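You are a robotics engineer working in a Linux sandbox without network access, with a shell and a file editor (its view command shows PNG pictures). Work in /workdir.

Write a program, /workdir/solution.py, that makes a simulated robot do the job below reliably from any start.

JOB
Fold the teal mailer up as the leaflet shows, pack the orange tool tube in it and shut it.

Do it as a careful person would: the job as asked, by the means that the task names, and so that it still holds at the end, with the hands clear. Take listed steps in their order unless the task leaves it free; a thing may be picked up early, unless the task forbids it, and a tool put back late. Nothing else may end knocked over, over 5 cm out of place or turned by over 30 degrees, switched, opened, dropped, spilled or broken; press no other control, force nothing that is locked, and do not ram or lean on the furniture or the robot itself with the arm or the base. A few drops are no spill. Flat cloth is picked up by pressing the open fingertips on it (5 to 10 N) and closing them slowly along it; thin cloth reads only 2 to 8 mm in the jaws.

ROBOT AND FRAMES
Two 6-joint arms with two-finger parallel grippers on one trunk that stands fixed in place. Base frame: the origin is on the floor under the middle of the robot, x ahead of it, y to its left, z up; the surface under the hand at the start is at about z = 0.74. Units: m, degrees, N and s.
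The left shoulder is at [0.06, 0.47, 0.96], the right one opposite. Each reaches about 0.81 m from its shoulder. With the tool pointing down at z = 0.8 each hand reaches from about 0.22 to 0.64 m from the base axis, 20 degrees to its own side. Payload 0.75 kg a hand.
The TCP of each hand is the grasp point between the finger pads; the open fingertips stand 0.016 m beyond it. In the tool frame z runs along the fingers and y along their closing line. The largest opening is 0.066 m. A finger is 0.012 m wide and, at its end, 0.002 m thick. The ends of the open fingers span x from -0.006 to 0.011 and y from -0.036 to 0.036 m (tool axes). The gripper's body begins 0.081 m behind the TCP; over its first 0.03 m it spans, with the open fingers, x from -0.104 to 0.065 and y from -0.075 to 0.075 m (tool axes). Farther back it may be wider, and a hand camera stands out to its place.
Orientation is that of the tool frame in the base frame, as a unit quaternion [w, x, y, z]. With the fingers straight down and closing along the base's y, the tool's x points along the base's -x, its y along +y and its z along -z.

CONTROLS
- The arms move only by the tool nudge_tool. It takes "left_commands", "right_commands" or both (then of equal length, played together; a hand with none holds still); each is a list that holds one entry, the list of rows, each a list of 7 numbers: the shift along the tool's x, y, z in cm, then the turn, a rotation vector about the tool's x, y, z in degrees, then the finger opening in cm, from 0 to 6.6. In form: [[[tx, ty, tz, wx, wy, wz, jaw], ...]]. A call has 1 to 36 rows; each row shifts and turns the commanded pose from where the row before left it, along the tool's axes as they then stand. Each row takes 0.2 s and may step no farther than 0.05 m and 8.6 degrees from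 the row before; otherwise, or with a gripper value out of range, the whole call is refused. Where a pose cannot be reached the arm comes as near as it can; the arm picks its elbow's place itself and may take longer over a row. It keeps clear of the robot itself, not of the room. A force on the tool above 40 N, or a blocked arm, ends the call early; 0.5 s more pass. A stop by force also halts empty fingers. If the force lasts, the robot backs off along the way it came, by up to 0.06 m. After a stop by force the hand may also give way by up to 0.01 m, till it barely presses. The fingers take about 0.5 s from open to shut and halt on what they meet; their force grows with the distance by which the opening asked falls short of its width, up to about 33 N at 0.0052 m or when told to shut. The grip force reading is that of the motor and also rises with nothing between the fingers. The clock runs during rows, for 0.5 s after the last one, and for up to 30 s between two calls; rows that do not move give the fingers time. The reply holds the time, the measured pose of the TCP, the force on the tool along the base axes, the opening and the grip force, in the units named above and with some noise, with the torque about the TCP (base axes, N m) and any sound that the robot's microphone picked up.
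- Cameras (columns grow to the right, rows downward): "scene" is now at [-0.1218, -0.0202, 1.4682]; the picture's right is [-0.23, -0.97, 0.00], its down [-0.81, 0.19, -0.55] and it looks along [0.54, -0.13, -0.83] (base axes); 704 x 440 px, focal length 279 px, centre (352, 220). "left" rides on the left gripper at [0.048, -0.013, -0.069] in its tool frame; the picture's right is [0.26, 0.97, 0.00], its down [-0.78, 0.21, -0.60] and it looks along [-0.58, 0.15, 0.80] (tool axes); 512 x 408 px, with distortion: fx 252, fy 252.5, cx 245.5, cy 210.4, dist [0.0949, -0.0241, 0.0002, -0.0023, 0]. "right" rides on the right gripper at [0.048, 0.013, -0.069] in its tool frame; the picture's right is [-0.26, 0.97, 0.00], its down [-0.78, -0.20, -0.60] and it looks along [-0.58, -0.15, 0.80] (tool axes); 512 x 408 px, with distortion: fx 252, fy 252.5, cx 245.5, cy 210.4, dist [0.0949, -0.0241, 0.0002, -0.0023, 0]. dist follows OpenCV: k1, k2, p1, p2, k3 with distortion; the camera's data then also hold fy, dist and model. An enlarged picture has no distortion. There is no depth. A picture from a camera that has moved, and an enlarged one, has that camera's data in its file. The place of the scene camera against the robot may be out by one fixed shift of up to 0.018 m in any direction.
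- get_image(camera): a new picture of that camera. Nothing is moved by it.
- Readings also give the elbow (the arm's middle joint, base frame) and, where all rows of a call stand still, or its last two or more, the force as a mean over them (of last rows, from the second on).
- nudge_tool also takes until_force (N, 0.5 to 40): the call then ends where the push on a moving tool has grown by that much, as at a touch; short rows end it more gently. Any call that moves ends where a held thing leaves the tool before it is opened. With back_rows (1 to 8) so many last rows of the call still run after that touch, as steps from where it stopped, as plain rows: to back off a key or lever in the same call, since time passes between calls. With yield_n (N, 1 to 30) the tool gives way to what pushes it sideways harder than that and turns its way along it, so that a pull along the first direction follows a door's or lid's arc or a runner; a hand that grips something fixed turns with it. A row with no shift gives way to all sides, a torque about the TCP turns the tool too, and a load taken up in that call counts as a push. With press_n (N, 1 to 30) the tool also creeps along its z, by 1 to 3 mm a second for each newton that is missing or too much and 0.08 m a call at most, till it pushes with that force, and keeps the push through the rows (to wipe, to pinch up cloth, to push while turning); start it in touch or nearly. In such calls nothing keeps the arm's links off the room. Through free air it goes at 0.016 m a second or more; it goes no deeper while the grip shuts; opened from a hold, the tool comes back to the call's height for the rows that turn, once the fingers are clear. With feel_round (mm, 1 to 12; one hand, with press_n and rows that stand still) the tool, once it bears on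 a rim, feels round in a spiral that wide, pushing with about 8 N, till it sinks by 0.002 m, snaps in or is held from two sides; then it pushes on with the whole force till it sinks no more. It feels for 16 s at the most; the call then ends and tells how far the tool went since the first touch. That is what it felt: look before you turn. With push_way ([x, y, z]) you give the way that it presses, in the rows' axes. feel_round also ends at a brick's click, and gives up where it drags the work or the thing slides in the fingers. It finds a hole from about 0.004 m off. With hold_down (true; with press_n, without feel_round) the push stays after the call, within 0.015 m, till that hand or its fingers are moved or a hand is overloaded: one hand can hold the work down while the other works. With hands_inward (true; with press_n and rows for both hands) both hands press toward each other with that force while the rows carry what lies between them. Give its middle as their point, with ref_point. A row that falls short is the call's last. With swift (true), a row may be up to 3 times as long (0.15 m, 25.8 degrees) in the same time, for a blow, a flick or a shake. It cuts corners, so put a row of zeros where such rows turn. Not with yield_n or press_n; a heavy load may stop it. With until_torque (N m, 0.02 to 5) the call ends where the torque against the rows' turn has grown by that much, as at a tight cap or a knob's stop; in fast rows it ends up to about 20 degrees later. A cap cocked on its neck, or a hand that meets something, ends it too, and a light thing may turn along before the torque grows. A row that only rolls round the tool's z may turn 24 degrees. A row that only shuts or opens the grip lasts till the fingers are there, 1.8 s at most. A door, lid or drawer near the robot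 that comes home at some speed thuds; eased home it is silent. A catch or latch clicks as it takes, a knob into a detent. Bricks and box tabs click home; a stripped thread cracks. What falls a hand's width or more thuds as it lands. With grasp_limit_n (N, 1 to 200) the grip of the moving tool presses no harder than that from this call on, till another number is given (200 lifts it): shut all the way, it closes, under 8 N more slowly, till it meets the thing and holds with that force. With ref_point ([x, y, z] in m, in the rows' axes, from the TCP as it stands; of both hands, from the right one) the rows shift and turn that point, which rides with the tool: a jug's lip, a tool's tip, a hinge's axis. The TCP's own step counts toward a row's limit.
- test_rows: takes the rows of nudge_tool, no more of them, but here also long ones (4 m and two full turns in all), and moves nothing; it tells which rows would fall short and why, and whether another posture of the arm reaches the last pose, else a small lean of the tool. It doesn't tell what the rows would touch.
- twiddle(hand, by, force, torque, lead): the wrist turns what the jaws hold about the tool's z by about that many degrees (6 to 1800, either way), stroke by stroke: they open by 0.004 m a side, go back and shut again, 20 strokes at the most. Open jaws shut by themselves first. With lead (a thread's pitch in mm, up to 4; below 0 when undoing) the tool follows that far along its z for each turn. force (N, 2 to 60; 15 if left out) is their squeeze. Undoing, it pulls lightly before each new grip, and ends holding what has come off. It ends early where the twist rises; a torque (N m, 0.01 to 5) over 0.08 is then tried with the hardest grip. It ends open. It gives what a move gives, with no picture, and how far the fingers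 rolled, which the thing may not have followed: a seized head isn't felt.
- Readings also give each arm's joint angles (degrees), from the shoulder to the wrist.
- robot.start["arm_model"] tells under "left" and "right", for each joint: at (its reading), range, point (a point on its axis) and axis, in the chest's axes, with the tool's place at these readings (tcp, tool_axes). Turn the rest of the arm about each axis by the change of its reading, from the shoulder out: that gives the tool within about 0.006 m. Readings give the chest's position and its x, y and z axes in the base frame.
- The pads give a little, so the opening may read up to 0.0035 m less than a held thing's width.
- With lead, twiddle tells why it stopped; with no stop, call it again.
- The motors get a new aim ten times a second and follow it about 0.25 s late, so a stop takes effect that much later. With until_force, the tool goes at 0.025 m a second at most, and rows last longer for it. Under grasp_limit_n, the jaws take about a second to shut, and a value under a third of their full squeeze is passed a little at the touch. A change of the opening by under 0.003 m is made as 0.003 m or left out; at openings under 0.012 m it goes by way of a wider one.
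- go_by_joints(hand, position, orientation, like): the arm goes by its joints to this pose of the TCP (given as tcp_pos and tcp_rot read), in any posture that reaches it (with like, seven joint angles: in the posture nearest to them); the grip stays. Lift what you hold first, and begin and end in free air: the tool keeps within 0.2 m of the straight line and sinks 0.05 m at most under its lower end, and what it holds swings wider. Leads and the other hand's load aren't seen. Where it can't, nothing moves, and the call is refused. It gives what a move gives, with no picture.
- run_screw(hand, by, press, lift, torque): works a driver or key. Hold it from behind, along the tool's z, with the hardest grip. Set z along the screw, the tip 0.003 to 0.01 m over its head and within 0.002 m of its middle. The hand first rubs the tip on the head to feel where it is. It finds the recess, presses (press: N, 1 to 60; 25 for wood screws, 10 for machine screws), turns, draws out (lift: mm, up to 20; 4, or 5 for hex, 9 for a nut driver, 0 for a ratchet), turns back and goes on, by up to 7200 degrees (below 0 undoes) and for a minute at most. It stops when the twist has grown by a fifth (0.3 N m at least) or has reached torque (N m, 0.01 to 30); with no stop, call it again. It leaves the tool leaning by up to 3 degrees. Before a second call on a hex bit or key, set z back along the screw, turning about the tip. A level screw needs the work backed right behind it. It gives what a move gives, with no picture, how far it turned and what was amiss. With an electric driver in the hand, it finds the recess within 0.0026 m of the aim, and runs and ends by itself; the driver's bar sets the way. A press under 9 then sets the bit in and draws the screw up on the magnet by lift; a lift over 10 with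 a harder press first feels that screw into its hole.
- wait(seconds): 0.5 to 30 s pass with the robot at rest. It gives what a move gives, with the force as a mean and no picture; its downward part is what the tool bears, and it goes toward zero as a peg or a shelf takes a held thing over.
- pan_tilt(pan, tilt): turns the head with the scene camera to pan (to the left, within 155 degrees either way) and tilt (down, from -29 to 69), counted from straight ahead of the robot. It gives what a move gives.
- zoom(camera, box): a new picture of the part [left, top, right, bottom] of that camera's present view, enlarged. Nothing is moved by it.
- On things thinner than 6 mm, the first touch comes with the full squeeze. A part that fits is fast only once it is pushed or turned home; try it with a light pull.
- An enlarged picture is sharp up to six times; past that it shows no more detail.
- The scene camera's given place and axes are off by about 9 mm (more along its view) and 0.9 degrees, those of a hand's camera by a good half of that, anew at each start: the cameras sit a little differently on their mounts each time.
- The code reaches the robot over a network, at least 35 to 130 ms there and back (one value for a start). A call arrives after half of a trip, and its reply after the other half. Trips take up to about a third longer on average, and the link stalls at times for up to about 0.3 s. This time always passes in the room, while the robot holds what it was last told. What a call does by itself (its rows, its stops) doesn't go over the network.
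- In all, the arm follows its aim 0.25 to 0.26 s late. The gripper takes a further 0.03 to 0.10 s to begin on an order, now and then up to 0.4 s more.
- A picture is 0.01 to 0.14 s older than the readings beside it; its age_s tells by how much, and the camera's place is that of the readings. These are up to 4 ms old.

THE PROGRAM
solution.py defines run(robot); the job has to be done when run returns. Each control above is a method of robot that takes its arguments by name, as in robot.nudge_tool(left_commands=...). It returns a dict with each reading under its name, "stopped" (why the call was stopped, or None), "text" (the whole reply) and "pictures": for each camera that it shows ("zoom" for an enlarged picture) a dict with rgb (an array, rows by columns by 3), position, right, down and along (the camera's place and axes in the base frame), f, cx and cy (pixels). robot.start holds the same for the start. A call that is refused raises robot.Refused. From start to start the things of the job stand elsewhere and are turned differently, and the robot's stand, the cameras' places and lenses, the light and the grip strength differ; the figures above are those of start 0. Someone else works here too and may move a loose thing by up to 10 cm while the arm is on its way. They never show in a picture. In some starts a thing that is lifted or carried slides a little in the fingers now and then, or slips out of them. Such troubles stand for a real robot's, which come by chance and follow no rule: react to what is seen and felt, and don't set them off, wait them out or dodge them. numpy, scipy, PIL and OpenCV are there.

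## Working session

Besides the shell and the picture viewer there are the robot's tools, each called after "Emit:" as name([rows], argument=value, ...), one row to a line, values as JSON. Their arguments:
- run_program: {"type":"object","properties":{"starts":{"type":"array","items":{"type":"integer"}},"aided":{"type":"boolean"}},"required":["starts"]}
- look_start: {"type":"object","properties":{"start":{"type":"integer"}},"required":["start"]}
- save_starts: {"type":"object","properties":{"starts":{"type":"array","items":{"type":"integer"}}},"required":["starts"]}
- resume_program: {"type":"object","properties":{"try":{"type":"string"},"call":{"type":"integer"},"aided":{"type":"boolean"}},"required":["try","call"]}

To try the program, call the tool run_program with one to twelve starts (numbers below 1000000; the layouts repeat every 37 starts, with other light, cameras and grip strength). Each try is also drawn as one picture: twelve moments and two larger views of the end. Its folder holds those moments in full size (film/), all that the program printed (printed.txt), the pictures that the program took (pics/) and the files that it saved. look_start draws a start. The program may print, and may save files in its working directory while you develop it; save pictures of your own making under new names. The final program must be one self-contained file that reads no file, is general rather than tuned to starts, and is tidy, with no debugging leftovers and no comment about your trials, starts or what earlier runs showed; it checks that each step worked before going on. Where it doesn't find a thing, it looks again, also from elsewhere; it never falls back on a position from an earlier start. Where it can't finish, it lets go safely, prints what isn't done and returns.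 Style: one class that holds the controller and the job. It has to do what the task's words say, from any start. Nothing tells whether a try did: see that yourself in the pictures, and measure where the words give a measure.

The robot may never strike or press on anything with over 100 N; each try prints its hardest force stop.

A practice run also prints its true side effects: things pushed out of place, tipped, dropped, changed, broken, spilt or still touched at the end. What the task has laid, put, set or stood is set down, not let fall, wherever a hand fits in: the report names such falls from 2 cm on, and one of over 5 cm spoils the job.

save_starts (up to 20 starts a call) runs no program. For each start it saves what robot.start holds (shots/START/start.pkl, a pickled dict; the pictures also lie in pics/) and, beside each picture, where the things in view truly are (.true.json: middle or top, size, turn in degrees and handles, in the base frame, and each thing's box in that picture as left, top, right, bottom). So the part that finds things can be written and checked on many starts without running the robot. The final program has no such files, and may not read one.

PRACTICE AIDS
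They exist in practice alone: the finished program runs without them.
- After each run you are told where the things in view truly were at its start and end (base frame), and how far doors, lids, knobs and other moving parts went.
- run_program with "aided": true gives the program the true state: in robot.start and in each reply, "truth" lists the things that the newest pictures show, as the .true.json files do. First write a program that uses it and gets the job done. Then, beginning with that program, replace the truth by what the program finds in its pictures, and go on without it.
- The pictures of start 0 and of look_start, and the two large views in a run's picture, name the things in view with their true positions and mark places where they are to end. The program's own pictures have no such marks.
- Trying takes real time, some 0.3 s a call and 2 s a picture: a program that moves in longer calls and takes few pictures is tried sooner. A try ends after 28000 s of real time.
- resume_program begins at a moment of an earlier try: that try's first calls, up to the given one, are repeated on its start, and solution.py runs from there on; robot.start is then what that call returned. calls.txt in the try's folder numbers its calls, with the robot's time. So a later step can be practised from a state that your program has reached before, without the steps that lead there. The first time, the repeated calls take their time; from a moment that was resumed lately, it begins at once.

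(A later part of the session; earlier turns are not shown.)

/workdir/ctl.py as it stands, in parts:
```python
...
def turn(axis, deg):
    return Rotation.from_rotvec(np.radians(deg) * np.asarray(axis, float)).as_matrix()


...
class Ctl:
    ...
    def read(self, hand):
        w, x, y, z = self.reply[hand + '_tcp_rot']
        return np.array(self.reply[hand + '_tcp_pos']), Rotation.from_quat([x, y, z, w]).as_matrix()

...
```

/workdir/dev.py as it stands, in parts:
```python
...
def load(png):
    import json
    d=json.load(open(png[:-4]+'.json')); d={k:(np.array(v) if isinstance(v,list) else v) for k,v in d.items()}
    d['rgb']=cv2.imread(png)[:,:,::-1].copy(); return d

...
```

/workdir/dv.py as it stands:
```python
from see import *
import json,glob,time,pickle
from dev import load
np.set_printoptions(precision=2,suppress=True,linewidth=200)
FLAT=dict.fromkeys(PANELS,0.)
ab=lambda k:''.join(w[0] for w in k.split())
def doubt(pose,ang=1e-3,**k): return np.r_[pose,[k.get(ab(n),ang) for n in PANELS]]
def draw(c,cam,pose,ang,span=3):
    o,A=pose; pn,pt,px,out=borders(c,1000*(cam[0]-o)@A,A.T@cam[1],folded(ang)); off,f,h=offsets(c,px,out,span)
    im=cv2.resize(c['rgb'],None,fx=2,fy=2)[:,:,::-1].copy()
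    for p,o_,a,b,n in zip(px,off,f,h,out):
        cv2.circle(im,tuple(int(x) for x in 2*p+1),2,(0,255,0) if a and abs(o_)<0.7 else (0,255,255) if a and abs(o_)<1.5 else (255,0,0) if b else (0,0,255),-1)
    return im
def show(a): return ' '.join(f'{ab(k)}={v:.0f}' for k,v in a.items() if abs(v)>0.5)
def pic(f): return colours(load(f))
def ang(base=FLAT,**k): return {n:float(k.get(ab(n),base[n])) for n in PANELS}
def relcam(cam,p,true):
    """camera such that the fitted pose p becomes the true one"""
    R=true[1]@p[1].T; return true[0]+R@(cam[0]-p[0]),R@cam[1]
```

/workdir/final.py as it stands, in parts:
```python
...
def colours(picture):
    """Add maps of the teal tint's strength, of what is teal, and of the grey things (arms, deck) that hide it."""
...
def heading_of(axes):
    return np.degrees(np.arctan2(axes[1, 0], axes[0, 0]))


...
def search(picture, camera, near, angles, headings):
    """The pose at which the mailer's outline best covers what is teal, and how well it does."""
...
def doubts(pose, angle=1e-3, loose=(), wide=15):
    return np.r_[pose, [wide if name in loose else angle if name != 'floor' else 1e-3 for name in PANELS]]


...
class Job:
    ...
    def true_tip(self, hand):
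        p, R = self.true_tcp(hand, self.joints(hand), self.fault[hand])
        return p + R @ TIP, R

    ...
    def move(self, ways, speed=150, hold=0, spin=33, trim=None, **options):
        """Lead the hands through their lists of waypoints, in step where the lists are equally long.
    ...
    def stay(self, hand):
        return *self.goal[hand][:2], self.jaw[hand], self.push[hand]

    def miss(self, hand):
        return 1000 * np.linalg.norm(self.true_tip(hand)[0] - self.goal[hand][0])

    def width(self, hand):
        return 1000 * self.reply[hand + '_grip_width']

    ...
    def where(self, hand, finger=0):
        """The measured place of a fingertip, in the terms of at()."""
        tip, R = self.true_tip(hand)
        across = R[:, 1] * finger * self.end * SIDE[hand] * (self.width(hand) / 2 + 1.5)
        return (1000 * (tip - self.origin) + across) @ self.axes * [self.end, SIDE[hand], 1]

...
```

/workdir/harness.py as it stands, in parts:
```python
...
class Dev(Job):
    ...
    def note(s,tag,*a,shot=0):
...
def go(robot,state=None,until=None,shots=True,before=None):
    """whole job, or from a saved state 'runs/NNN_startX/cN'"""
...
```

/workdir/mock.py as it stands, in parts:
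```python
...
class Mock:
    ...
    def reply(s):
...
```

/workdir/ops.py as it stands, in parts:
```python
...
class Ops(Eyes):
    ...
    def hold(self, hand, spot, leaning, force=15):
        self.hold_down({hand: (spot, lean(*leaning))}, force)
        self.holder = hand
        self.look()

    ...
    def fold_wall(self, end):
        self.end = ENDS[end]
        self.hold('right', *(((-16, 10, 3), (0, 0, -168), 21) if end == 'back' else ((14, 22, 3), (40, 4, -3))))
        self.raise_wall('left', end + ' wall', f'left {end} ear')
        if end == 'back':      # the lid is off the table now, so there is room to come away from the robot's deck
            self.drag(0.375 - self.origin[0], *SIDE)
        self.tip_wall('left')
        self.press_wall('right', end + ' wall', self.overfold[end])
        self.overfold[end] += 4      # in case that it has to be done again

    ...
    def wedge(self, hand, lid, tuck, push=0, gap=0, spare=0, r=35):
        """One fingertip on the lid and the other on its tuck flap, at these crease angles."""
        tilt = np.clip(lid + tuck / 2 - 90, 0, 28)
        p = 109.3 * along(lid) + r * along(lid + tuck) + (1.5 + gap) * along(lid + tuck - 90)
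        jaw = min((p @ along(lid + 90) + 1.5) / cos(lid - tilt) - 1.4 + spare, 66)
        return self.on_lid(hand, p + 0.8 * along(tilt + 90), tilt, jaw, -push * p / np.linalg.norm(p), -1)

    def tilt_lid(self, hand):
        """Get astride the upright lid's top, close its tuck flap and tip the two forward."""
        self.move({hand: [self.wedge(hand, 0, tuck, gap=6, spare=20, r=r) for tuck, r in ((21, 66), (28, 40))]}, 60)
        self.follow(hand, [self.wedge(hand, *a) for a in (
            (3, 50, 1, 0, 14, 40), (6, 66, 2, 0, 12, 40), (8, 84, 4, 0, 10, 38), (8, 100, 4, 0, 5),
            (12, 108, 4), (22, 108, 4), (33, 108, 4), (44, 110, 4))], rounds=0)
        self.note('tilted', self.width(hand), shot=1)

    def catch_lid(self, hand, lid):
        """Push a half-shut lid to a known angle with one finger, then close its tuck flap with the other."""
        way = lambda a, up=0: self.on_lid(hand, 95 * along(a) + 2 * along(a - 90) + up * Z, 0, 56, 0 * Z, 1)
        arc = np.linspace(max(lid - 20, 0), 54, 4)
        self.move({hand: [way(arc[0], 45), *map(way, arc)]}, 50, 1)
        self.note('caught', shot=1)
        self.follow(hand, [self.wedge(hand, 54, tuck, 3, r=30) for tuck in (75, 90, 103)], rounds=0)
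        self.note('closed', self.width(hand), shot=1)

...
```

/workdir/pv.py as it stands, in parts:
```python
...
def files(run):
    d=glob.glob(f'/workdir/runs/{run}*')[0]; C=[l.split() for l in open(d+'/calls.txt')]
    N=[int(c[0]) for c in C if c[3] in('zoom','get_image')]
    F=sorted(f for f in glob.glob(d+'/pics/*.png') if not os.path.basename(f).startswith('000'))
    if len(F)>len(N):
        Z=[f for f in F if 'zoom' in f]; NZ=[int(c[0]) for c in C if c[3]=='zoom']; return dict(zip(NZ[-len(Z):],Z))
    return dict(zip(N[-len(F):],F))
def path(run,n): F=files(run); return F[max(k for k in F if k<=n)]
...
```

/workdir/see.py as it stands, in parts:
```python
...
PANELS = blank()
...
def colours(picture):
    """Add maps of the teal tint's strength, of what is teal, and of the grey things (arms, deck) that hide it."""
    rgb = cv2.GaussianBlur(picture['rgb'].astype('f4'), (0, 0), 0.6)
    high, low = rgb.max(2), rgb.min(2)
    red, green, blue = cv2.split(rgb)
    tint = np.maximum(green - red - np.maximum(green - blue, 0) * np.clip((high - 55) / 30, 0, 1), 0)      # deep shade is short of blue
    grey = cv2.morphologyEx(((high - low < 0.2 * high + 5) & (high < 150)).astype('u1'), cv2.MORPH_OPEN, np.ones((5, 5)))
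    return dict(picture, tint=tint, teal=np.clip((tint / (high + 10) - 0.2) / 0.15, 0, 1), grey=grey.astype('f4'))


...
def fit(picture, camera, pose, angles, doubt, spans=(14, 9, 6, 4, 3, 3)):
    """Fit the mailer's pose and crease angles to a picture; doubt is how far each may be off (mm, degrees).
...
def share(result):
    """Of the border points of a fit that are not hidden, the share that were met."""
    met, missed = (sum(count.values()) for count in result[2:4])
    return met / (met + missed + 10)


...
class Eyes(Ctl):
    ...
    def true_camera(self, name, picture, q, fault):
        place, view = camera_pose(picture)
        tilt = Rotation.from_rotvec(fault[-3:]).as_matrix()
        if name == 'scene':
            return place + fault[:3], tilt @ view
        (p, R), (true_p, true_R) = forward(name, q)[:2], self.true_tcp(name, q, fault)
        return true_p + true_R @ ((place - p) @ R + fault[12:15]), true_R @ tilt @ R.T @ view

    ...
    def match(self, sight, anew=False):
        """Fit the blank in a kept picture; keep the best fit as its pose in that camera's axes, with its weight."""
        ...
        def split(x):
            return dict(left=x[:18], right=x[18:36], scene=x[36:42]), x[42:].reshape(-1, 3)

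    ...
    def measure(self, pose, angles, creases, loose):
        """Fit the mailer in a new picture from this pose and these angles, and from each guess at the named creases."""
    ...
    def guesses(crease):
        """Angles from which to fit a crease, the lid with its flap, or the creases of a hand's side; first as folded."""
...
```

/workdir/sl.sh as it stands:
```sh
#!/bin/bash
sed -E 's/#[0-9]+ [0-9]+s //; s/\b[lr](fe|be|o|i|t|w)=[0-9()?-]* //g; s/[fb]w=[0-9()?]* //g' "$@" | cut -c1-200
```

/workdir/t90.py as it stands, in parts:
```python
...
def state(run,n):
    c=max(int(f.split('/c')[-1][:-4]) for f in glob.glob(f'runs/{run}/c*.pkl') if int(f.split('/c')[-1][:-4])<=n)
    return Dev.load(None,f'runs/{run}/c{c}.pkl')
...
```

```bash
cd /workdir && cp see.py see_v13.py && cp ops.py ops_v13.py && cp job.py job_v13.py && cp ctl.py ctl_v13.py && python3 - <<'E'
s=open('see.py').read()
s=s.replace("""    grey = cv2.morphologyEx(((high - low < 0.2 * high + 5) & (high < 150)).astype('u1'), cv2.MORPH_OPEN, np.ones((5, 5)))
    return dict(picture, tint=tint, teal=np.clip((tint / (high + 10) - 0.2) / 0.15, 0, 1), grey=grey.astype('f4'))""",
"""    grey = (high - low < 0.2 * high + 5) & (high < 150) & (2 * green - red - blue < 0.1 * high + 10)      # not the dull green bench
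    return dict(picture, tint=tint, teal=np.clip((tint / (high + 10) - 0.2) / 0.15, 0, 1),
                grey=cv2.morphologyEx(grey.astype('f4'), cv2.MORPH_OPEN, np.ones((5, 5))))""")
open('see.py','w').write(s)
E
cat > t92.py <<'E'
"""after-pry looks: old against new grey map"""
from dv import *
import pv,re,see,see_v13,sys
from t90 import state
from dev import load
out=[]
for f in sorted(glob.glob('runs/0[789]*_start*/log.txt')):
    run=f.split('/')[1]
    if run[:3] not in sys.argv[1:]: continue
    L=open(f).read().split('\n'); step=''
    for i,l in enumerate(L):
        if ' STEP ' in l: step=l.split('STEP ')[1].strip()
        if ' pried ' in l and ' look ' in L[i+1] and 'right' not in step:
            m=re.match(r'#(\d+) \d+s look (\S+) (\S+) (\S+)',L[i+1]); n=int(m[1]); s=state(run,n)
            prev=[x for x in L[:i] if ' look ' in x][-1].split()
            s.origin=np.array([float(prev[3])/1000,float(prev[4])/1000,.74]); s.axes=turn(Z,float(prev[5]))
            crease={'raise the back wall':'left back ear','raise the front wall':'left front ear'}.get(step,'left')
            T={k:float(t or v) for k,v,t in re.findall(r'(\w+)=(-?\d+)(?:\((-?\d+)\))?',L[i+1].split('|')[1])}
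            names=list(s.guesses(crease)[0]); w=[2,1,1] if len(names)==3 else [1]
            true=sum(k*T.get(ab(x),0) for k,x in zip(w,names)); p=load(pv.path(run,n)); res=[]
            for col in (see_v13.colours,see.colours):
                c=col(p); s.picture=lambda *a:(c,s.true_camera('scene',c,None,s.fault['scene'])); s.seen=lambda b:0
                b=s.measure((s.origin,s.axes),s.angles,(crease,),set(names)); res+=[sum(k*b[1][x] for k,x in zip(w,names)),share(b)]
            out.append((crease,run,true,*res))
for k in sorted({o[0] for o in out}):
    O=[o for o in out if o[0]==k]; A=np.array([o[2:] for o in O])
    print(k,len(O),'old err',np.percentile(A[:,1]-A[:,0],[0,10,50,90,100]),'new err',np.percentile(A[:,3]-A[:,0],[0,10,50,90,100]),'share',A[:,2].mean().round(3),A[:,4].mean().round(3),'min',A[:,2].min().round(2),A[:,4].min().round(2),'true',np.percentile(A[:,0],[0,10,50]))
    for o in O:
        if abs(o[5]-o[2])>4: print('    ',o[1],np.round(o[2:],2))
E
OMP_NUM_THREADS=1 python3 t92.py 088 092 094 078 079
```

```text
left 29 old err [-3.483 -1.738  0.248  6.076 13.077] new err [-2.081 -1.219  0.021  1.523  2.496] share 0.841 0.846 min 0.76 0.76 true [ 0.   7.8 12. ]
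left back ear 28 old err [-3.065 -0.376  0.056  0.46   0.58 ] new err [-0.462 -0.243  0.244  1.117  2.161] share 0.891 0.895 min 0.81 0.82 true [ 8. 14. 15.]
left front ear 30 old err [-10.911  -5.625  -0.37    0.398   0.497] new err [-1.681 -1.413 -0.143  0.398  0.728] share 0.893 0.897 min 0.83 0.86 true [11. 12. 13.]
```

```bash
cd /workdir && cat > t93.py <<'E'
"""all logged looks: share and pose, old against new grey map"""
from dv import *
import pv,re,see,see_v13,sys
from t90 import state
from dev import load
AB={ab(n):n for n in PANELS}; out=[]
for f in sorted(glob.glob('runs/0[789]*_start*/log.txt')):
    run=f.split('/')[1]
    if run[:3] not in sys.argv[1:]: continue
    L=open(f).read().split('\n'); step=''; F=pv.files(run); cache={}
    for i,l in enumerate(L):
        if ' STEP ' in l: step=l.split('STEP ')[1].strip()
        m=re.match(r'#(\d+) \d+s look (\S+) (\S+) (\S+) sh(\S+)',l)
        if not m or float(m[5])<.5 or int(m[1]) not in F or 'wall' not in step and i%3: continue
        n=int(m[1]); s=state(run,n); A=dict(FLAT); T=dict(FLAT)
        for k,v,t in re.findall(r'(\w+)=(-?\d+)(?:\((-?\d+)\))?',l.split('|')[1]): A[AB[k]]=float(v); T[AB[k]]=float(t or v)
        pose=np.array([float(m[2])/1000,float(m[3])/1000,.74]),turn(Z,float(m[4])); p=load(F[n]); res=[]
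        for col in (see_v13.colours,see.colours):
            c=col(p); s.picture=lambda *a:(c,s.true_camera('scene',c,None,s.fault['scene'])); s.seen=lambda b:0
            b=s.measure(pose,A,(),set()); res+=[share(b),*(1000*b[0][0][:2]),heading_of(b[0][1])]
        out.append((step,run,n,res))
for k in sorted({o[0] for o in out}):
    O=[o for o in out if o[0]==k]; A=np.array([o[3] for o in O])
    print(f'{k[:34]:34}',len(O),'old',np.percentile(A[:,0],[0,10,50]),'new',np.percentile(A[:,4],[0,10,50]),'dpose max',np.abs(A[:,5:]-A[:,1:4]).max(0))
print(sorted([(round(o[3][4],2),round(o[3][0],2),o[1],o[2],o[0]) for o in out])[:8])
E
time OMP_NUM_THREADS=1 python3 t93.py 094 092; grep -A14 "STEP raise the front wall" runs/094_start32/log.txt | tail -1;  awk '/STEP raise the front wall/{p=1} p&&/tipped/{q=1} q' runs/094_start32/log.txt | head -12 | cut -c1-200
```

```text
bring the back wall upright for th 33 old [0.    0.728 0.817] new [0.565 0.772 0.831] dpose max [0.689 1.524 0.372]
ease the front wall for the left f 22 old [0.565 0.81  0.88 ] new [0.688 0.834 0.89 ] dpose max [0.632 0.591 0.15 ]
fold the left back ear             11 old [0.583 0.825 0.891] new [0.677 0.843 0.885] dpose max [0.414 0.469 0.172]
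fold the left front ear            14 old [0.829 0.837 0.879] new [0.828 0.836 0.879] dpose max [0.382 0.305 0.191]
fold the left side                 17 old [0.    0.459 0.846] new [0.    0.47  0.853] dpose max [0.414 0.471 0.179]
fold the left wing                 9 old [0.    0.    0.814] new [0.    0.    0.814] dpose max [0.038 0.157 0.021]
fold the right back ear            10 old [0.6   0.766 0.854] new [0.703 0.8   0.869] dpose max [0.557 0.328 0.327]
fold the right front ear           11 old [0.545 0.721 0.839] new [0.688 0.746 0.842] dpose max [0.33  0.439 0.299]
fold the right side                11 old [0.801 0.802 0.89 ] new [0.799 0.808 0.888] dpose max [0.041 0.15  0.027]
fold the right wing                7 old [0.    0.433 0.875] new [0.    0.433 0.875] dpose max [0. 0. 0.]
measure the arms                   7 old [0.879 0.898 0.913] new [0.886 0.891 0.91 ] dpose max [0.813 0.373 0.048]
pack the tube                      7 old [0.774 0.787 0.91 ] new [0.774 0.783 0.907] dpose max [0.028 0.078 0.122]
put the tube aside                 8 old [0.895 0.897 0.906] new [0.896 0.897 0.905] dpose max [0.292 0.381 0.109]
raise the back wall                127 old [0.521 0.63  0.8  ] new [0.535 0.673 0.801] dpose max [1.428 0.662 0.133]
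raise the front wall               108 old [0.615 0.798 0.878] new [0.647 0.831 0.881] dpose max [4.357 1.388 0.17 ]
shut the lid                       14 old [0.76  0.801 0.864] new [0.76  0.801 0.864] dpose max [0. 0. 0.]
slide the mailer                   70 old [0.805 0.854 0.894] new [0.779 0.853 0.896] dpose max [0.926 0.752 0.212]
[(np.float64(0.0), np.float64(0.0), '092_start156', 457, 'fold the left side'), (np.float64(0.0), np.float64(0.0), '092_start156', 541, 'fold the left wing'), (np.float64(0.0), np.float64(0.0), '092_start158', 673, 'fold the right wing'), (np.float64(0.0), np.float64(0.0), '092_start161', 581, 'fold the left wing'), (np.float64(0.0), np.float64(0.0), '092_start174', 484, 'fold the left side'), (np.float64(0.0), np.float64(0.0), '092_start174', 568, 'fold the left wing'), (np.float64(0.53), np.float64(0.52), '092_start158', 169, 'raise the back wall'), (np.float64(0.54), np.float64(0.53), '092_start158', 172, 'raise the back wall')]
#220 341s look 425 3 2 sh0.83 n183 M[-2 -1 -1] -0 t0 | fw=130 bw=84 lfe=10(1) lbe=-9 rbe=-15?
#219 341s tipped 26.9 76.9 39.4 2.5 lerr[-1  0  7]
#220 341s look 425 3 2 sh0.83 n183 M[-2 -1 -1] -0 t0 | fw=130 bw=84 lfe=10(1) lbe=-9 rbe=-15?
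#224 348s both 27.4 17.6 34.3 | bw=76 fw=141 lbe=-10 lfe=-6 rbe=-14 rfe=-6 | M[-3  3  0] 2 t0 lerr[4 2 0] rerr[-2  4  3]
#226 351s look 424 7 5 sh0.47 n84 M[-2  0  0] 0 t0 | fw=142(147) bw=83(72) lfe=10(-24) lbe=-8(-11) rfe=-0(-23) rbe=-17(-14)
#228 351s look 424 7 5 sh0.81 n121 M[-2  1 -1] 0 t0 | fw=142(148) bw=74(72) l=-5(0) lfe=10(-25) lbe=-9(-11) rfe=-0(-25) rbe=-16(-14)
#229 351s deep 146.0 24.5 21.8 30.0 5.0 | bw=72 fw=148 lbe=-11 lfe=-26 rbe=-14 rfe=-25 | M[-2  1  0] 0 t0 rerr[-2  3  3]
#231 354s handed 19.4 25.9 25.2 | bw=67 fw=149 lbe=-10 lfe=-30 rbe=-12 rfe=-30 | M[ 6 -4  0] 5 t0 rerr[ 2 -4 -1]
#234 359s look 434 4 10 sh0.79 n125 M[-3  0 -1] 0 t0 | fw=148(151) bw=69 lfe=10(-38) lbe=-9(-10) rfe=-0(-38) rbe=-15(-12)
#235 359s pressed 9.0 0.1 29.3 18.8 23.9 | bw=68 fw=151 lbe=-10 lfe=-38 rbe=-12 rfe=-39 | M[-3  0  0] 0 t0
#237 361s look 434 4 10 sh0.81 n124 M[-3  0  0] 0 t0 | fw=150(152) bw=68 lfe=10(-43) lbe=-8(-10) rfe=-0(-43) rbe=-15(-12)
#238 361s pressed 9.1 -1.5 28.7 18.7 23.1 | bw=68 fw=152 lbe=-10 lfe=-43 rbe=-12 rfe=-44 | M[-3  0  0] 0 t0
#240 363s look 434 4 10 sh0.77 n120 M[-2  0  0] 0 t0 | fw=152(153) bw=68 lfe=10(-47) lbe=-9 rfe=-0(-47) rbe=-14(-12)
real	1m43.586s
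user	1m39.024s
sys	0m1.086s
```

```bash
cd /workdir && cat > t94.py <<'E'
"""looks while the front wall is pressed: with and without a loose back wall"""
from dv import *
import pv,re,see,see_v13,sys
from t90 import state
from dev import load
AB={ab(n):n for n in PANELS}
def parse(l):
    m=re.match(r'#(\d+) \d+s look (\S+) (\S+) (\S+) sh(\S+)',l); A=dict(FLAT); T=dict(FLAT)
    for k,v,t in re.findall(r'(\w+)=(-?\d+)(?:\((-?\d+)\))?',l.split('|')[1]): A[AB[k]]=float(v); T[AB[k]]=float(t or v)
    return int(m[1]),(np.array([float(m[2])/1000,float(m[3])/1000,.74]),turn(Z,float(m[4]))),A,T
def test(run,n,s,pose,A,tag):
    p=load(pv.path(run,n)); t=''
    for col,cr in ((see_v13.colours,()),(see.colours,()),(see.colours,('back wall',))):
        c=col(p); s.picture=lambda *a:(c,s.true_camera('scene',c,None,s.fault['scene'])); s.seen=lambda b:0
        b=s.measure(pose,A,cr,set(cr)); t+=f" | {share(b):.2f} {1000*b[0][0][0]:.0f} {1000*b[0][0][1]:.0f} {heading_of(b[0][1]):.0f} bw{b[1]['back wall']:.0f}"
    print(run,n,t,tag)
for f in sorted(glob.glob('runs/0[789]*_start*/log.txt')):
    run=f.split('/')[1]
    if run[:3] not in sys.argv[1:]: continue
    L=open(f).read().split('\n'); step=''
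    for i,l in enumerate(L):
        if ' STEP ' in l: step=l.split('STEP ')[1].strip()
        if step=='raise the front wall' and ' both ' in l:
            _,pose,A,_=parse([x for x in L[:i] if ' look ' in x][-1]); n,_,_,T=parse(next(x for x in L[i:] if ' look ' in x)); A['front wall']=142
            s=state(run,n); test(run,n,s,pose,A,f"true bw{T['back wall']:.0f}")
            if run=='094_start32':
                c=colours(load(pv.path('093_start32',216))); cam=s.true_camera('scene',c,None,s.fault['scene']); B={**A,'front wall':130}
                q=search(c,cam,s.origin,B,range(-10,11,5))[0]; b=fit(c,cam,q,B,doubts([8,8,.3,.2,.2,2.5],3,{'back wall'})); print('216',share(b),b[1]['back wall'])
                test('093_start32',221,s,b[0],{**b[1],'front wall':142},'')
E
OMP_NUM_THREADS=1 python3 t94.py 094 092 088
```

```text
088_start148 227  | 0.88 428 8 5 bw71 | 0.88 427 8 5 bw71 | 0.88 427 8 5 bw71 true bw72
088_start149 228  | 0.83 427 6 5 bw72 | 0.83 427 6 5 bw72 | 0.83 427 6 5 bw72 true bw71
088_start150 227  | 0.87 428 9 3 bw75 | 0.83 428 9 3 bw75 | 0.83 428 9 3 bw74 true bw76
088_start151 232  | 0.81 431 -1 7 bw70 | 0.81 431 -1 7 bw70 | 0.81 431 -0 7 bw69 true bw71
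088_start152 258  | 0.81 431 3 7 bw74 | 0.88 431 3 7 bw74 | 0.88 431 3 7 bw74 true bw74
088_start154 228  | 0.88 428 7 6 bw74 | 0.88 428 7 6 bw74 | 0.87 428 7 6 bw73 true bw72
088_start66 227  | 0.78 427 -13 3 bw74 | 0.78 427 -13 3 bw74 | 0.80 427 -13 3 bw73 true bw75
092_start153 228  | 0.88 432 -5 6 bw73 | 0.87 431 -5 6 bw73 | 0.84 431 -5 6 bw72 true bw72
092_start155 254  | 0.89 431 6 6 bw73 | 0.89 431 6 6 bw73 | 0.89 431 6 6 bw73 true bw74
092_start156 228  | 0.90 432 5 7 bw75 | 0.86 432 5 7 bw74 | 0.85 432 5 7 bw74 true bw75
092_start157 225  | 0.87 428 9 4 bw73 | 0.87 428 9 4 bw73 | 0.87 428 8 4 bw73 true bw74
092_start158 323  | 0.73 432 11 3 bw74 | 0.76 432 11 3 bw73 | 0.76 432 11 3 bw73 true bw73
092_start160 246  | 0.88 427 -10 6 bw69 | 0.89 427 -10 6 bw69 | 0.89 427 -10 6 bw69 true bw70
092_start161 227  | 0.88 427 6 3 bw75 | 0.88 427 6 3 bw75 | 0.88 427 6 3 bw74 true bw75
092_start174 259  | 0.80 424 7 3 bw76 | 0.87 423 7 3 bw75 | 0.86 423 7 3 bw75 true bw74
094_start32 226  | 0.47 424 7 5 bw83 | 0.84 424 8 4 bw73 | 0.83 424 8 4 bw72 true bw72
216 0.8850174216027874 84.38742256010235
093_start32 221  | 0.47 428 1 5 bw84 | 0.84 428 2 5 bw74 | 0.84 428 2 5 bw74 
094_start33 230  | 0.89 424 5 4 bw71 | 0.90 423 5 4 bw71 | 0.90 423 5 5 bw71 true bw72
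094_start35 265  | 0.83 429 2 4 bw74 | 0.88 428 2 4 bw74 | 0.88 428 2 4 bw73 true bw74
094_start57 230  | 0.87 427 -14 5 bw73 | 0.88 427 -14 5 bw73 | 0.88 427 -14 5 bw72 true bw74
```

```bash
cd /workdir && awk '/STEP raise the front wall/{p=1} p' runs/092_start158/log.txt | head -64 | grep -v -E "look|tube" | sed -E 's/\b[lr]be=[0-9()?-]* //g' | cut -c1-150; echo; for f in runs/09[24]_start*/log.txt runs/088_start*/log.txt; do awk '/STEP raise the front wall/{p=1} /STEP (ease|fold)/{p=0} p' $f | grep -E " (grip|alone|tipped) " | sed -E 's/#[0-9]+ [0-9]+s //; s/\| bw=[0-9]* / /; s/\b[lr][bf]e=[0-9()?-]* //g; s/\| M.*t[0-9]+//; s/rerr.*//' | tr '\n' ';' | cut -c1-200; echo; done
```

```text
#200 302s STEP raise the front wall 
#212 325s pry 1.5 -4.1 | bw=87 | M[ 2 -4  0] 1 t0
#214 329s pried  | bw=87 lfe=34 | M[ 3 -5  0] 2 t0 rerr[ 3 -3  1]
#221 340s STEP raise the front wall 
#233 358s pry 1.5 -12.9 | bw=87 lfe=29 | M[ 0 -1  0] 0 t0 lerr[ -2 -11   6]
#235 362s pried  | bw=87 lfe=58 | M[ 0 -1  0] 0 t0 lerr[-4 -5 -2]
#242 376s under 92.0 93.0 2.3 | bw=87 fw=3 lfe=35 | M[ 1 -1  0] 0 t0 lerr[3 4 0]
#244 380s up 90.3 93.3 14.2 | bw=87 fw=23 lfe=34 | M[ 2 -2  1] 0 t0 lerr[ -4   4 -12]
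#247 383s in 99.0 79.7 3.1 | bw=86 fw=12 lfe=28 | M[ 2 -2  0] 0 t0 lerr[-1  3 -3]
#254 392s arc 76.9 74.7 43.3 | bw=86 fw=55 lfe=28 | M[ 7 -5  0] -6 t0 lerr[ 2 -1  5]
#256 393s grip 71.8 74.5 45.8 2.3 | bw=86 fw=57 lfe=28 | M[ 7 -5  0] -6 t0 lerr[ 6 -1  7]
#262 403s alone 58.0 89.4 23.1 | bw=82 fw=25 lfe=28 | M[59  2  0] -10 t0 lerr[  4  12 -21]
#263 406s saved
#263 406s tipped 46.5 83.6 9.8 0.0 lerr[-15   6 -17]
#270 412s STEP slide the mailer 
#291 447s STEP raise the front wall 
#302 470s in 97.2 76.7 13.1 | bw=82 fw=31 lfe=26 | M[ 0 -1  0] -0 t0
#308 477s arc 78.7 74.9 39.3 | bw=82 fw=62 lfe=26 | M[ 2 -1  0] -1 t0
#310 479s grip 72.1 75.5 41.4 2.6 | bw=82 fw=64 lfe=14 | M[ 3 -1  0] -2 t0 lerr[6 0 3]
#315 487s alone 55.7 78.2 45.6 | bw=82 fw=86 lfe=12 | M[6 3 1] -0 t0 lerr[7 1 2]
#316 491s saved
#316 491s tipped 27.2 79.4 34.1 2.9
#321 498s both 25.5 19.0 34.8 | bw=75 fw=139 lfe=-3 rfe=-4 | M[2 2 0] 2 t0 lerr[ 1  5 -2] rerr[0 3 4]
#324 500s deep 146.0 23.9 21.0 30.5 6.1 | bw=73 fw=146 lfe=-21 rfe=-19 | M[ 0 -1  0] -0 t0 lerr[-5  0 -1] rerr[0 3 3]
#326 503s handed 22.3 21.4 27.8 | bw=73 fw=150 lfe=-31 rfe=-30 | M[ 0 -1  0] -0 t0
#330 508s pressed 9.0 -4.9 21.4 21.6 24.3 | bw=73 fw=154 lfe=-49 rfe=-49 | M[ 0 -1  0] -0 t0
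#333 510s pressed 5.4 -5.4 21.2 21.4 24.1 | bw=73 fw=154 lfe=-51 rfe=-51 | M[ 0 -1  0] -0 t0
#338 518s STEP slide the mailer 
#356 546s STEP fold the left back ear 

grip 72.4 74.8 45.3 2.5  fw=64  lerr[ 6 -1  7] ;alone 53.7 75.6 49.1  fw=87  lerr[ 9 -1  5];tipped 25.5 76.9 39.6 2.5 lerr[1 0 8];

grip 72.4 75.8 43.3 2.6  fw=64  lerr[6 0 5] ;alone 54.5 77.3 46.6  fw=86  lerr[8 0 3];tipped 27.3 79.4 31.6 3.1;

grip 72.3 75.6 43.4 2.5  fw=63  lerr[6 0 5];alone 53.8 76.5 47.9  fw=85  lerr[ 9 -1  4];tipped 26.4 78.0 38.9 2.5 lerr[0 1 7];

grip 71.5 74.2 46.0 2.2  fw=64  lerr[ 6 -2  7] ;alone 57.0 74.2 49.8  fw=81  lerr[ 5 -3  6];tipped 26.0 75.4 39.1 2.7 lerr[ 0 -2  7];

grip 71.8 74.5 45.8 2.3  fw=57  lerr[ 6 -1  7];alone 58.0 89.4 23.1  fw=25  lerr[  4  12 -21];tipped 46.5 83.6 9.8 0.0 lerr[-15   6 -17];grip 72.1 75.5 41.4 2.6  fw=64  lerr[6 0 3];alone 55.7 78.2 45.

grip 72.5 73.5 46.3 2.5  fw=64  lerr[ 5 -2  8] ;alone 57.2 75.0 50.2  fw=82  lerr[ 5 -2  6];tipped 26.5 77.7 35.0 3.2;

grip 71.4 75.5 45.2 2.6  fw=63  lerr[7 0 7] ;alone 56.7 75.8 48.9  fw=81  lerr[ 6 -1  5];tipped 28.0 77.5 32.1 3.4;

grip 71.8 75.6 45.2 2.2  fw=64  lerr[6 0 7];alone 56.5 75.8 49.1  fw=82  lerr[ 6 -1  5];tipped 28.2 77.7 36.3 3.0 lerr[-2  1  4];

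grip 71.9 74.4 45.6 2.2  fw=61  lerr[ 6 -1  7] ;alone 56.7 74.5 50.3  fw=80  lerr[ 6 -3  6];tipped 26.9 76.9 39.4 2.5 lerr[-1  0  7];

grip 72.3 74.4 45.0 2.2  fw=63  lerr[ 6 -1  6] ;alone 56.8 74.7 49.2  fw=81  lerr[ 6 -2  5];tipped 25.1 77.6 35.5 3.2 lerr[1 1 3];

grip 69.6 75.9 43.1 2.3  fw=63  lerr[8 0 4] ;alone 54.2 77.0 47.3  fw=84  lerr[8 0 3];tipped 26.8 78.1 37.7 2.7 lerr[-1  1  6];

grip 70.8 76.0 45.9 2.1  fw=64  lerr[7 0 7] ;alone 55.7 76.1 49.9  fw=81  lerr[ 7 -1  6];tipped 25.6 77.1 40.4 2.3 lerr[0 0 8];

grip 71.5 76.3 43.8 2.6  fw=63  lerr[7 0 5];alone 54.5 77.8 47.7  fw=85  lerr[8 1 4];tipped 24.0 78.4 35.9 2.9 lerr[2 1 4];

grip 71.7 75.6 43.6 2.5  fw=65  lerr[6 0 5];alone 54.3 76.5 47.5  fw=86  lerr[ 8 -1  4];tipped 26.5 77.9 38.5 2.5 lerr[-1  1  6];

grip 72.6 75.6 43.0 2.6  fw=63  lerr[5 0 4];alone 57.2 76.8 45.5  fw=83  lerr[5 0 2];tipped 28.5 77.9 30.8 3.2;

grip 71.3 74.4 44.5 2.4  fw=63  lerr[ 7 -1  6] ;alone 52.1 76.5 47.9  fw=86  lerr[10 -1  4];tipped 23.6 78.4 35.7 2.8 lerr[2 1 4];

grip 73.6 74.8 43.0 3.0  fw=61  lerr[ 4 -1  4];alone 55.8 75.6 48.0  fw=83  lerr[ 7 -1  4];tipped 28.0 78.0 33.3 3.3;

grip 71.8 74.8 45.0 2.5  fw=61  lerr[ 6 -1  6] ;alone 56.4 75.4 50.0  fw=79  lerr[ 6 -2  6];tipped 26.7 77.3 40.3 2.2 lerr[-1  0  8];


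grip 70.7 75.2 45.5 2.2  fw=63  lerr[ 7 -1  7] ;alone 57.8 75.2 49.4  fw=79  lerr[ 5 -2  6];tipped 27.7 77.6 38.3 2.8 lerr[-2  0  6];
```

```bash
cd /workdir && python3 - <<'E'
s=open('ops.py').read()
s=s.replace("""        self.hold('right', *(((-16, 10, 3), (0, 0, -168), 21) if end == 'back' else ((14, 22, 3), (40, 4, -3))))""",
"""        self.hold('right', *(((-16, 10, 3), (0, 0, -168)) if end == 'back' else ((14, 22, 3), (40, 4, -3))), 21)""")
s=s.replace("""        self.follow(hand, [self.wedge(hand, *a) for a in (
            (3, 50, 1, 0, 14, 40), (6, 66, 2, 0, 12, 40), (8, 84, 4, 0, 10, 38), (8, 100, 4, 0, 5),
            (12, 108, 4), (22, 108, 4), (33, 108, 4), (44, 110, 4))], rounds=0)
        self.note('tilted', self.width(hand), shot=1)
""","""        for step in self.TILT:
            self.follow(hand, [self.wedge(hand, *step)], rounds=0)
            if self.true_tip(hand)[0][2] - self.goal[hand][0][2] > 0.013:
                raise RuntimeError('a finger has landed on top of the lid')
        self.note('tilted', self.width(hand), shot=1)

    TILT = ((3, 50, 1, 0, 20, 40), (6, 66, 2, 0, 22, 40), (8, 84, 4, 0, 23, 38), (8, 100, 4, 0, 17), (10, 106, 4, 0, 8),
            (13, 108, 4), (22, 108, 4), (33, 108, 4), (44, 110, 4))
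""")
s=s.replace("arc = np.linspace(max(lid - 20, 0), 54, 4)","arc = np.linspace(max(lid - 20, -9), 54, 4)")
open('ops.py','w').write(s)
E
cat > solution.py <<'E'
import sys; sys.path.insert(0,'/workdir')
from harness import *
def follow(self, hand, way, speed=40, rounds=3):
    for point in way:
        self.move({hand: [point]}, speed, 1, 25, trim=0.8)
        if not rounds: self.note('f', *self.where(hand), self.width(hand), point[2], *(self.axes.T@np.array(self.reply[hand+'_contact_force'])), shot=1)
    for _ in range(rounds):
        if self.miss(hand) > 1.5:
            self.move({hand: [self.stay(hand)]}, hold=1, trim=0.8)
Dev.follow=follow
def run(robot):
    go(robot,'runs/094_start33/c615')
E
```

```text
(no output)
```

Emit:
resume_program(try="094_start33", call=616, aided=true)

```text
start 33: the program ran to its end; ended at 1005 s after 68 calls; force stops 0; side effects: none; picture: runs/097_start33/film.png
truly, at the start (base frame, m): teal mailer middle [0.371, 0.027, 0.742], turned -92.0 degrees; orange tool tube middle [0.539, 0.129, 0.756], turned 140.0 degrees; teal mailer inside top [0.375, 0.027, 0.743], turned -92.0 degrees; teal mailer left inner wall middle [0.376, 0.206, 0.742], turned to -0.0 degrees (shut 90.0, open 0.0); teal mailer left wall top middle [0.375, 0.177, 0.742], turned to -0.0 degrees (shut 90.0, open 0.0); teal mailer left back ear middle [0.456, 0.139, 0.742], turned to 0.0 degrees (shut 90.0, open 0.0); teal mailer left outer wall middle [0.375, 0.147, 0.742], turned to 0.0 degrees (shut 90.0, open 0.0); teal mailer left lid wing middle [0.54, 0.123, 0.741], turned to -0.0 degrees (shut 90.0, open 0.0); teal mailer left front ear middle [0.293, 0.144, 0.741], turned to -0.0 degrees (shut 90.0, open 0.0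); teal mailer right outer wall middle [0.367, -0.093, 0.742], turned to -0.0 degrees (shut 90.0, open 0.0); teal mailer right wall top middle [0.366, -0.123, 0.742], turned to -0.0 degrees (shut 90.0, open 0.0); teal mailer right inner wall middle [0.365, -0.152, 0.742], turned to -0.0 degrees (shut 90.0, open 0.0); teal mailer right front ear middle [0.286, -0.085, 0.742], turned to -0.0 degrees (shut 90.0, open 0.0); teal mailer back wall middle [0.454, 0.025, 0.741], turned to -0.0 degrees (shut 90.0, open 0.0); teal mailer right back ear middle [0.449, -0.09, 0.741], turned to 0.0 degrees (shut 90.0, open 0.0); teal mailer front wall middle [0.288, 0.03, 0.742], turned to -0.0 degrees (shut 90.0, open 0.0)
truly, at the end (base frame, m): teal mailer middle [0.38, 0.01, 0.741], turned -88.0 degrees; teal mailer inside top [0.384, 0.01, 0.743], turned -88.0 degrees; teal mailer left wall top middle [0.377, 0.1, 0.794], turned to 93.5 degrees (shut 90.0, open 0.0); teal mailer right wall top middle [0.383, -0.08, 0.794], turned to 93.3 degrees (shut 90.0, open 0.0); teal mailer left outer wall middle [0.377, 0.103, 0.768], turned to 89.5 degrees (shut 90.0, open 0.0); teal mailer left inner wall middle [0.377, 0.096, 0.768], turned to 85.7 degrees (shut 90.0, open 0.0); teal mailer left lid wing middle [0.378, 0.089, 0.773], turned to 98.2 degrees (shut 90.0, open 0.0); teal mailer right outer wall middle [0.383, -0.084, 0.768], turned to 89.5 degrees (shut 90.0, open 0.0); teal mailer right lid wing middle [0.383, -0.069, 0.773], turned to 98.2 degrees (shut 90.0, open 0.0); teal mailer right inner wall middle [0.383, -0.077, 0.768], turned to 85.9 degrees (shut 90.0, open 0.0); leaflet middle [0.739, -0.132, 0.873], turned -94.0 degrees; yellow hose plug middle [0.424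, -0.439, 0.747], turned 0.0 degrees; pin block middle [0.428, 0.585, 0.752], turned -90.0 degrees; blue hose plug middle [0.379, -0.444, 0.747], turned 0.0 degrees; red hose plug middle [0.334, -0.419, 0.747], turned 0.0 degrees; teal mailer lid middle [0.381, 0.01, 0.792], turned to 91.4 degrees (shut 90.0, open 0.0)
truly, parts that move: teal mailer left inner wall turns from 90 (shut) to 0 (open) degrees: -0 at the start, -0 to 85.7 on the way, 85.7 at the end; teal mailer left wall top turns from 90 (shut) to 0 (open) degrees: -0 at the start, -0 to 93.6 on the way, 93.5 at the end; teal mailer left back ear turns from 90 (shut) to 0 (open) degrees: 0 at the start, 0 to 0 on the way, 0 at the end; teal mailer left outer wall turns from 90 (shut) to 0 (open) degrees: 0 at the start, 0 to 89.5 on the way, 89.5 at the end; teal mailer left lid wing turns from 90 (shut) to 0 (open) degrees: -0 at the start, -0 to 98.3 on the way, 98.2 at the end; teal mailer left front ear turns from 90 (shut) to 0 (open) degrees: -0 at the start, -0 to 89.5 on the way, 89.5 at the end; teal mailer right outer wall turns from 90 (shut) to 0 (open) degrees: -0 at the start, -0 to 90.1 on the way, 89.5 at the end; teal mailer right wall top turns from 90 (shut) to 0 (open) degrees: -0 at the start, -0 to 93.4 on the way, 93.3 at the end
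FINISHED 1005.4
{'slide the mailer': 4}
```

```bash
cd /workdir && ./sl.sh runs/097_start33/log.txt
```

```text
tube 384.0 5.0 93.0 93.2 true 373 9 92 z16 t0
STEP shut the lid 
look 387 5 1 sh0.92 n288 M[-8  5 -1] 1 t0 | t=5(1) rw=98
look 387 5 1 sh0.92 n282 M[-8  5 -1] 1 t0 | t=5(1) rw=98
look 387 5 1 sh0.92 n282 M[-8  5 -1] 1 t0 | t=5(1) rw=98
grip 1.8 | | M[-8  5  0] 1 t0
tuck  | t=105 | M[-8  5  0] 1 t0
bent  | t=56 | M[-8  5  0] 1 t0
f 47.1 -8.8 192.1 49.3 49.8 6.2 -6.0 0.7 | t=56 | M[-8  5  0] 1 t0
f 36.6 -9.5 179.5 58.3 58.2 6.6 -6.7 2.8 | l=4 t=71 | M[-8  5  0] 1 t0
f 34.9 -8.8 163.2 61.6 61.1 -0.2 -2.9 5.4 | l=5 t=92 | M[-8  5  0] 1 t0
f 34.5 -9.3 155.0 51.8 52.2 0.0 0.0 4.8 | l=4 t=105 | M[-8  5  0] 1 t0
f 31.1 -9.3 152.8 43.2 42.7 4.9 -4.7 1.4 | l=3 t=108 | M[-8  5  0] 1 t0 lerr[4 1 2]
f 21.0 -9.2 151.8 35.6 34.8 3.9 -3.4 1.6 | l=9 t=106 | M[-8  5  0] 1 t0 lerr[2 1 5]
f 9.1 -9.8 142.4 35.6 36.6 4.6 -3.7 4.8 | l=17 t=108 | M[-8  5  0] 1 t0 lerr[2 0 5]
f -3.4 -11.4 127.8 41.4 40.6 3.1 -3.5 4.1 | l=27 t=109 | M[-8  5  0] 1 t0 lerr[ 2 -1  5]
f -18.2 -11.7 104.4 41.8 41.2 -1.0 -1.7 7.5 | l=45 t=113 | M[-8  5  0] 1 t0 lerr[-3 -2 -3]
tilted 41.8 | l=45 t=113 | M[-8  5  0] 1 t0 lerr[-3 -2 -3]
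shut 54.0 113.0 -0.5 | l=55 t=117 | M[-7  5  0] 1 t0
shut 61.0 113.0 -0.5 | l=60 t=120 | M[-7  5  0] 1 t0
shut 67.0 111.0 -0.9 | l=66 t=117 | M[-7  5  0] 1 t0
shut 71.0 109.0 -0.1 | l=72 t=114 | M[-7  5  0] 1 t0
shut 74.0 106.0 0.8 | l=75 t=113 | M[-7  5  0] 1 t0 lerr[ 0  1 -3]
shut 75.0 | l=75 t=101 | M[-7  5  0] 1 t0 lerr[-11  -4   1]
shut 77.0 | l=76 t=100 | M[-7  5  0] 1 t0 lerr[-6 -2  0]
shut 84.0 | l=84 t=95 | M[-7  5  0] 1 t0 lerr[-5  0 -2]
shut 90.0 | l=92 t=88 | M[-7  5  0] 1 t0 lerr[-5  2 -4]
look 388 5 1 sh0.90 n249 M[-8  5  0] 1 t0 | l=77? t=96? rw=98
lid 91.0
```

```bash
cd /workdir && sed -i 's/^Dev.follow=follow/Dev.follow=follow; Dev.TILT=((3, 50, 1, 0, 10, 40), (6, 66, 2, 0, 7, 40), (8, 84, 4, 0, 4, 38), (8, 100, 4, 0, 1), (12, 108, 4), (22, 108, 4), (33, 108, 4), (44, 110, 4))/' solution.py
```

```text
(no output)
```

Emit:
resume_program(try="094_start33", call=616, aided=true)

```text
start 33: the program ran to its end; ended at 1067 s after 109 calls; force stops 0; side effects: none; picture: runs/098_start33/film.png
truly, at the start (base frame, m): teal mailer middle [0.371, 0.027, 0.742], turned -92.0 degrees; orange tool tube middle [0.539, 0.129, 0.756], turned 140.0 degrees; teal mailer inside top [0.375, 0.027, 0.743], turned -92.0 degrees; teal mailer left inner wall middle [0.376, 0.206, 0.742], turned to -0.0 degrees (shut 90.0, open 0.0); teal mailer left wall top middle [0.375, 0.177, 0.742], turned to -0.0 degrees (shut 90.0, open 0.0); teal mailer left back ear middle [0.456, 0.139, 0.742], turned to 0.0 degrees (shut 90.0, open 0.0); teal mailer left outer wall middle [0.375, 0.147, 0.742], turned to 0.0 degrees (shut 90.0, open 0.0); teal mailer left lid wing middle [0.54, 0.123, 0.741], turned to -0.0 degrees (shut 90.0,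 open 0.0); teal mailer left front ear middle [0.293, 0.144, 0.741], turned to -0.0 degrees (shut 90.0, open 0.0); teal mailer right outer wall middle [0.367, -0.093, 0.742], turned to -0.0 degrees (shut 90.0, open 0.0); teal mailer right wall top middle [0.366, -0.123, 0.742], turned to -0.0 degrees (shut 90.0, open 0.0); teal mailer right inner wall middle [0.365, -0.152, 0.742], turned to -0.0 degrees (shut 90.0, open 0.0); teal mailer right front ear middle [0.286, -0.085, 0.742], turned to -0.0 degrees (shut 90.0, open 0.0); teal mailer back wall middle [0.454, 0.025, 0.741], turned to -0.0 degrees (shut 90.0, open 0.0); teal mailer right back ear middle [0.449, -0.09, 0.741], turned to 0.0 degrees (shut 90.0, open 0.0); teal mailer front wall middle [0.288, 0.03, 0.742], turned to -0.0 degrees (shut 90.0, open 0.0)
truly, at the end (base frame, m): teal mailer middle [0.399, 0.006, 0.741], turned -91.0 degrees; teal mailer left wall top middle [0.399, 0.097, 0.794], turned to 92.8 degrees (shut 90.0, open 0.0); teal mailer right wall top middle [0.398, -0.084, 0.794], turned to 92.3 degrees (shut 90.0, open 0.0); teal mailer left outer wall middle [0.399, 0.1, 0.768], turned to 89.5 degrees (shut 90.0, open 0.0); teal mailer left inner wall middle [0.399, 0.093, 0.768], turned to 86.4 degrees (shut 90.0, open 0.0); teal mailer left lid wing middle [0.4, 0.086, 0.773], turned to 98.1 degrees (shut 90.0, open 0.0); teal mailer left front ear middle [0.367, 0.097, 0.767], turned to 89.5 degrees (shut 90.0, open 0.0); teal mailer right outer wall middle [0.398, -0.087, 0.768], turned to 89.5 degrees (shut 90.0, open 0.0); teal mailer right lid wing middle [0.398, -0.073, 0.773], turned to 98.2 degrees (shut 90.0, open 0.0); teal mailer right inner wall middle [0.398,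 -0.08, 0.768], turned to 86.9 degrees (shut 90.0, open 0.0); teal mailer right front ear middle [0.366, -0.083, 0.767], turned to 89.5 degrees (shut 90.0, open 0.0); yellow hose plug middle [0.424, -0.439, 0.747], turned 0.0 degrees; pin block middle [0.428, 0.585, 0.752], turned -90.0 degrees; leaflet middle [0.739, -0.132, 0.873], turned -94.0 degrees; blue hose plug middle [0.379, -0.444, 0.747], turned 0.0 degrees; red hose plug middle [0.334, -0.419, 0.747], turned 0.0 degrees
truly, parts that move: teal mailer left inner wall turns from 90 (shut) to 0 (open) degrees: -0 at the start, -0 to 86.4 on the way, 86.4 at the end; teal mailer left wall top turns from 90 (shut) to 0 (open) degrees: -0 at the start, -0 to 93.6 on the way, 92.8 at the end; teal mailer left back ear turns from 90 (shut) to 0 (open) degrees: 0 at the start, 0 to 0 on the way, 0 at the end; teal mailer left outer wall turns from 90 (shut) to 0 (open) degrees: 0 at the start, 0 to 89.5 on the way, 89.5 at the end; teal mailer left lid wing turns from 90 (shut) to 0 (open) degrees: -0 at the start, -0 to 98.3 on the way, 98.1 at the end; teal mailer left front ear turns from 90 (shut) to 0 (open) degrees: -0 at the start, -0 to 89.5 on the way, 89.5 at the end; teal mailer right outer wall turns from 90 (shut) to 0 (open) degrees: -0 at the start, -0 to 90.5 on the way, 89.5 at the end; teal mailer right wall top turns from 90 (shut) to 0 (open) degrees: -0 at the start, -0 to 93.4 on the way, 92.3 at the end
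While trying to shut the lid: a finger has landed on top of the lid
While trying to shut the lid: the tuck flap has missed the box
FINISHED 1067.0
{'slide the mailer': 4, 'shut the lid': 3}
```

```bash
cd /workdir && ./sl.sh runs/098_start33/log.txt | tail -n +8
```

```text
bent  | t=58 | M[-8  5  0] 1 t0
f 41.2 -9.1 190.5 40.0 39.8 6.2 -6.0 1.4 | t=59 | M[-8  5  0] 1 t0
f 30.1 -8.8 179.8 42.8 43.2 6.5 -5.2 0.6 | l=4 t=71 | M[-8  5  0] 1 t0
f 27.2 -8.6 168.8 42.8 42.1 4.0 -5.0 2.6 | l=4 t=86 | M[-8  5  0] 1 t0 lerr[2 1 3]
f 33.2 -8.8 168.2 35.6 36.2 -0.5 5.5 15.7 | t=92 | M[-8  5  0] 1 t0 lerr[ 7  1 12]
f 27.2 -8.9 167.8 35.6 34.6 3.5 1.9 15.7 | l=4 t=88 | M[-7  5  0] 1 t0 lerr[ 6  1 20]
look 388 6 1 sh0.89 n329 M[-8  4  0] 1 t0 | l=-6(2) t=60(58) rw=99
STEP shut the lid 
look 388 6 1 sh0.88 n323 M[-8  4 -1] 1 t0 | l=-7(2) t=61(58) rw=99
look 388 6 1 sh0.88 n321 M[-8  5 -1] 1 t0 | l=-7(2) t=61(58) rw=99
look 388 6 1 sh0.87 n320 M[-8  4 -1] 1 t0 | l=-9(2) t=62(58) rw=99
caught  | l=46 t=46 | M[-8  4  0] 1 t0 lerr[5 0 8]
f -38.1 -14.1 114.8 56.9 48.0 -18.2 15.7 16.1 | l=59 t=38 | M[0 0 0] -0 t0 lerr[-7 -4 10] rerr[ 8 -4  0]
f -37.1 -15.8 99.4 56.9 43.1 -17.8 10.5 14.6 | l=67 t=38 | M[ 8 -2  0] -1 t0 lerr[-8 -6 -2] rerr[12 -8 -1]
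f -31.4 -16.1 102.1 55.1 38.3 -16.9 7.3 16.7 | l=62 t=52 | M[ 8 -2  0] -1 t0 lerr[-5 -6  4] rerr[12 -8 -1]
closed 55.1 | l=62 t=52 | M[ 8 -2  0] -1 t0 lerr[-5 -6  4] rerr[12 -8 -1]
shut 54.0 113.0 16.5 | l=57 t=72 | M[ 9 -2  0] -1 t0 lerr[ 2 -5 10] rerr[12 -8 -1]
look 405 1 -1 sh0.82 n270 M[-9  5 -1] 1 t0 | l=34 t=56(58) rw=97
STEP shut the lid 
look 405 1 -1 sh0.83 n274 M[-9  5 -1] 1 t0 | l=35 t=56(58) rw=96(98)
look 405 1 -1 sh0.82 n269 M[-9  4 -1] 1 t0 | l=35 t=56(58) rw=96(98)
look 405 1 -1 sh0.82 n269 M[-9  5 -1] 1 t0 | l=35 t=56(58) rw=97(98)
caught  | l=50 t=58 | M[-8  5  0] 1 t0 lerr[1 0 4]
f -30.1 -7.9 102.8 49.0 48.0 -5.6 3.7 1.9 | l=54 t=81 | M[-8  5  0] 1 t0
f -28.6 -8.5 100.1 43.6 43.1 -5.3 6.1 1.8 | l=56 t=93 | M[-8  5  0] 1 t0
f -26.3 -10.1 98.5 38.9 38.3 -7.0 7.3 3.0 | l=57 t=103 | M[-8  5  0] -0 t0
closed 38.9 | l=57 t=103 | M[-8  5  0] -0 t0
shut 54.0 113.0 -0.5 | l=60 t=116 | M[-7  5  0] -0 t0
shut 61.0 113.0 -0.8 | l=62 t=116 | M[-7  5  0] -0 t0
shut 67.0 111.0 -0.6 | l=68 t=112 | M[-7  5  0] -0 t0
shut 71.0 109.0 0.6 | l=72 t=110 | M[-7  5  0] -0 t0
shut 74.0 106.0 -0.6 | l=72 t=114 | M[-7  5  0] -0 t0
shut 75.0 | l=78 t=99 | M[-7  5  0] -0 t0 lerr[-7 -1 -4]
shut 77.0 | l=79 t=99 | M[-7  5  0] -0 t0 lerr[-4  0 -4]
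shut 84.0 | l=86 t=94 | M[-7  5  0] -0 t0 lerr[-2  0 -4]
shut 90.0 | l=92 t=88 | M[-7  5  0] -0 t0 lerr[-2  3 -4]
look 407 2 -1 sh0.87 n250 M[-8  4  0] 0 t0 | l=79? t=96? rw=97(98)
lid 91.0
```

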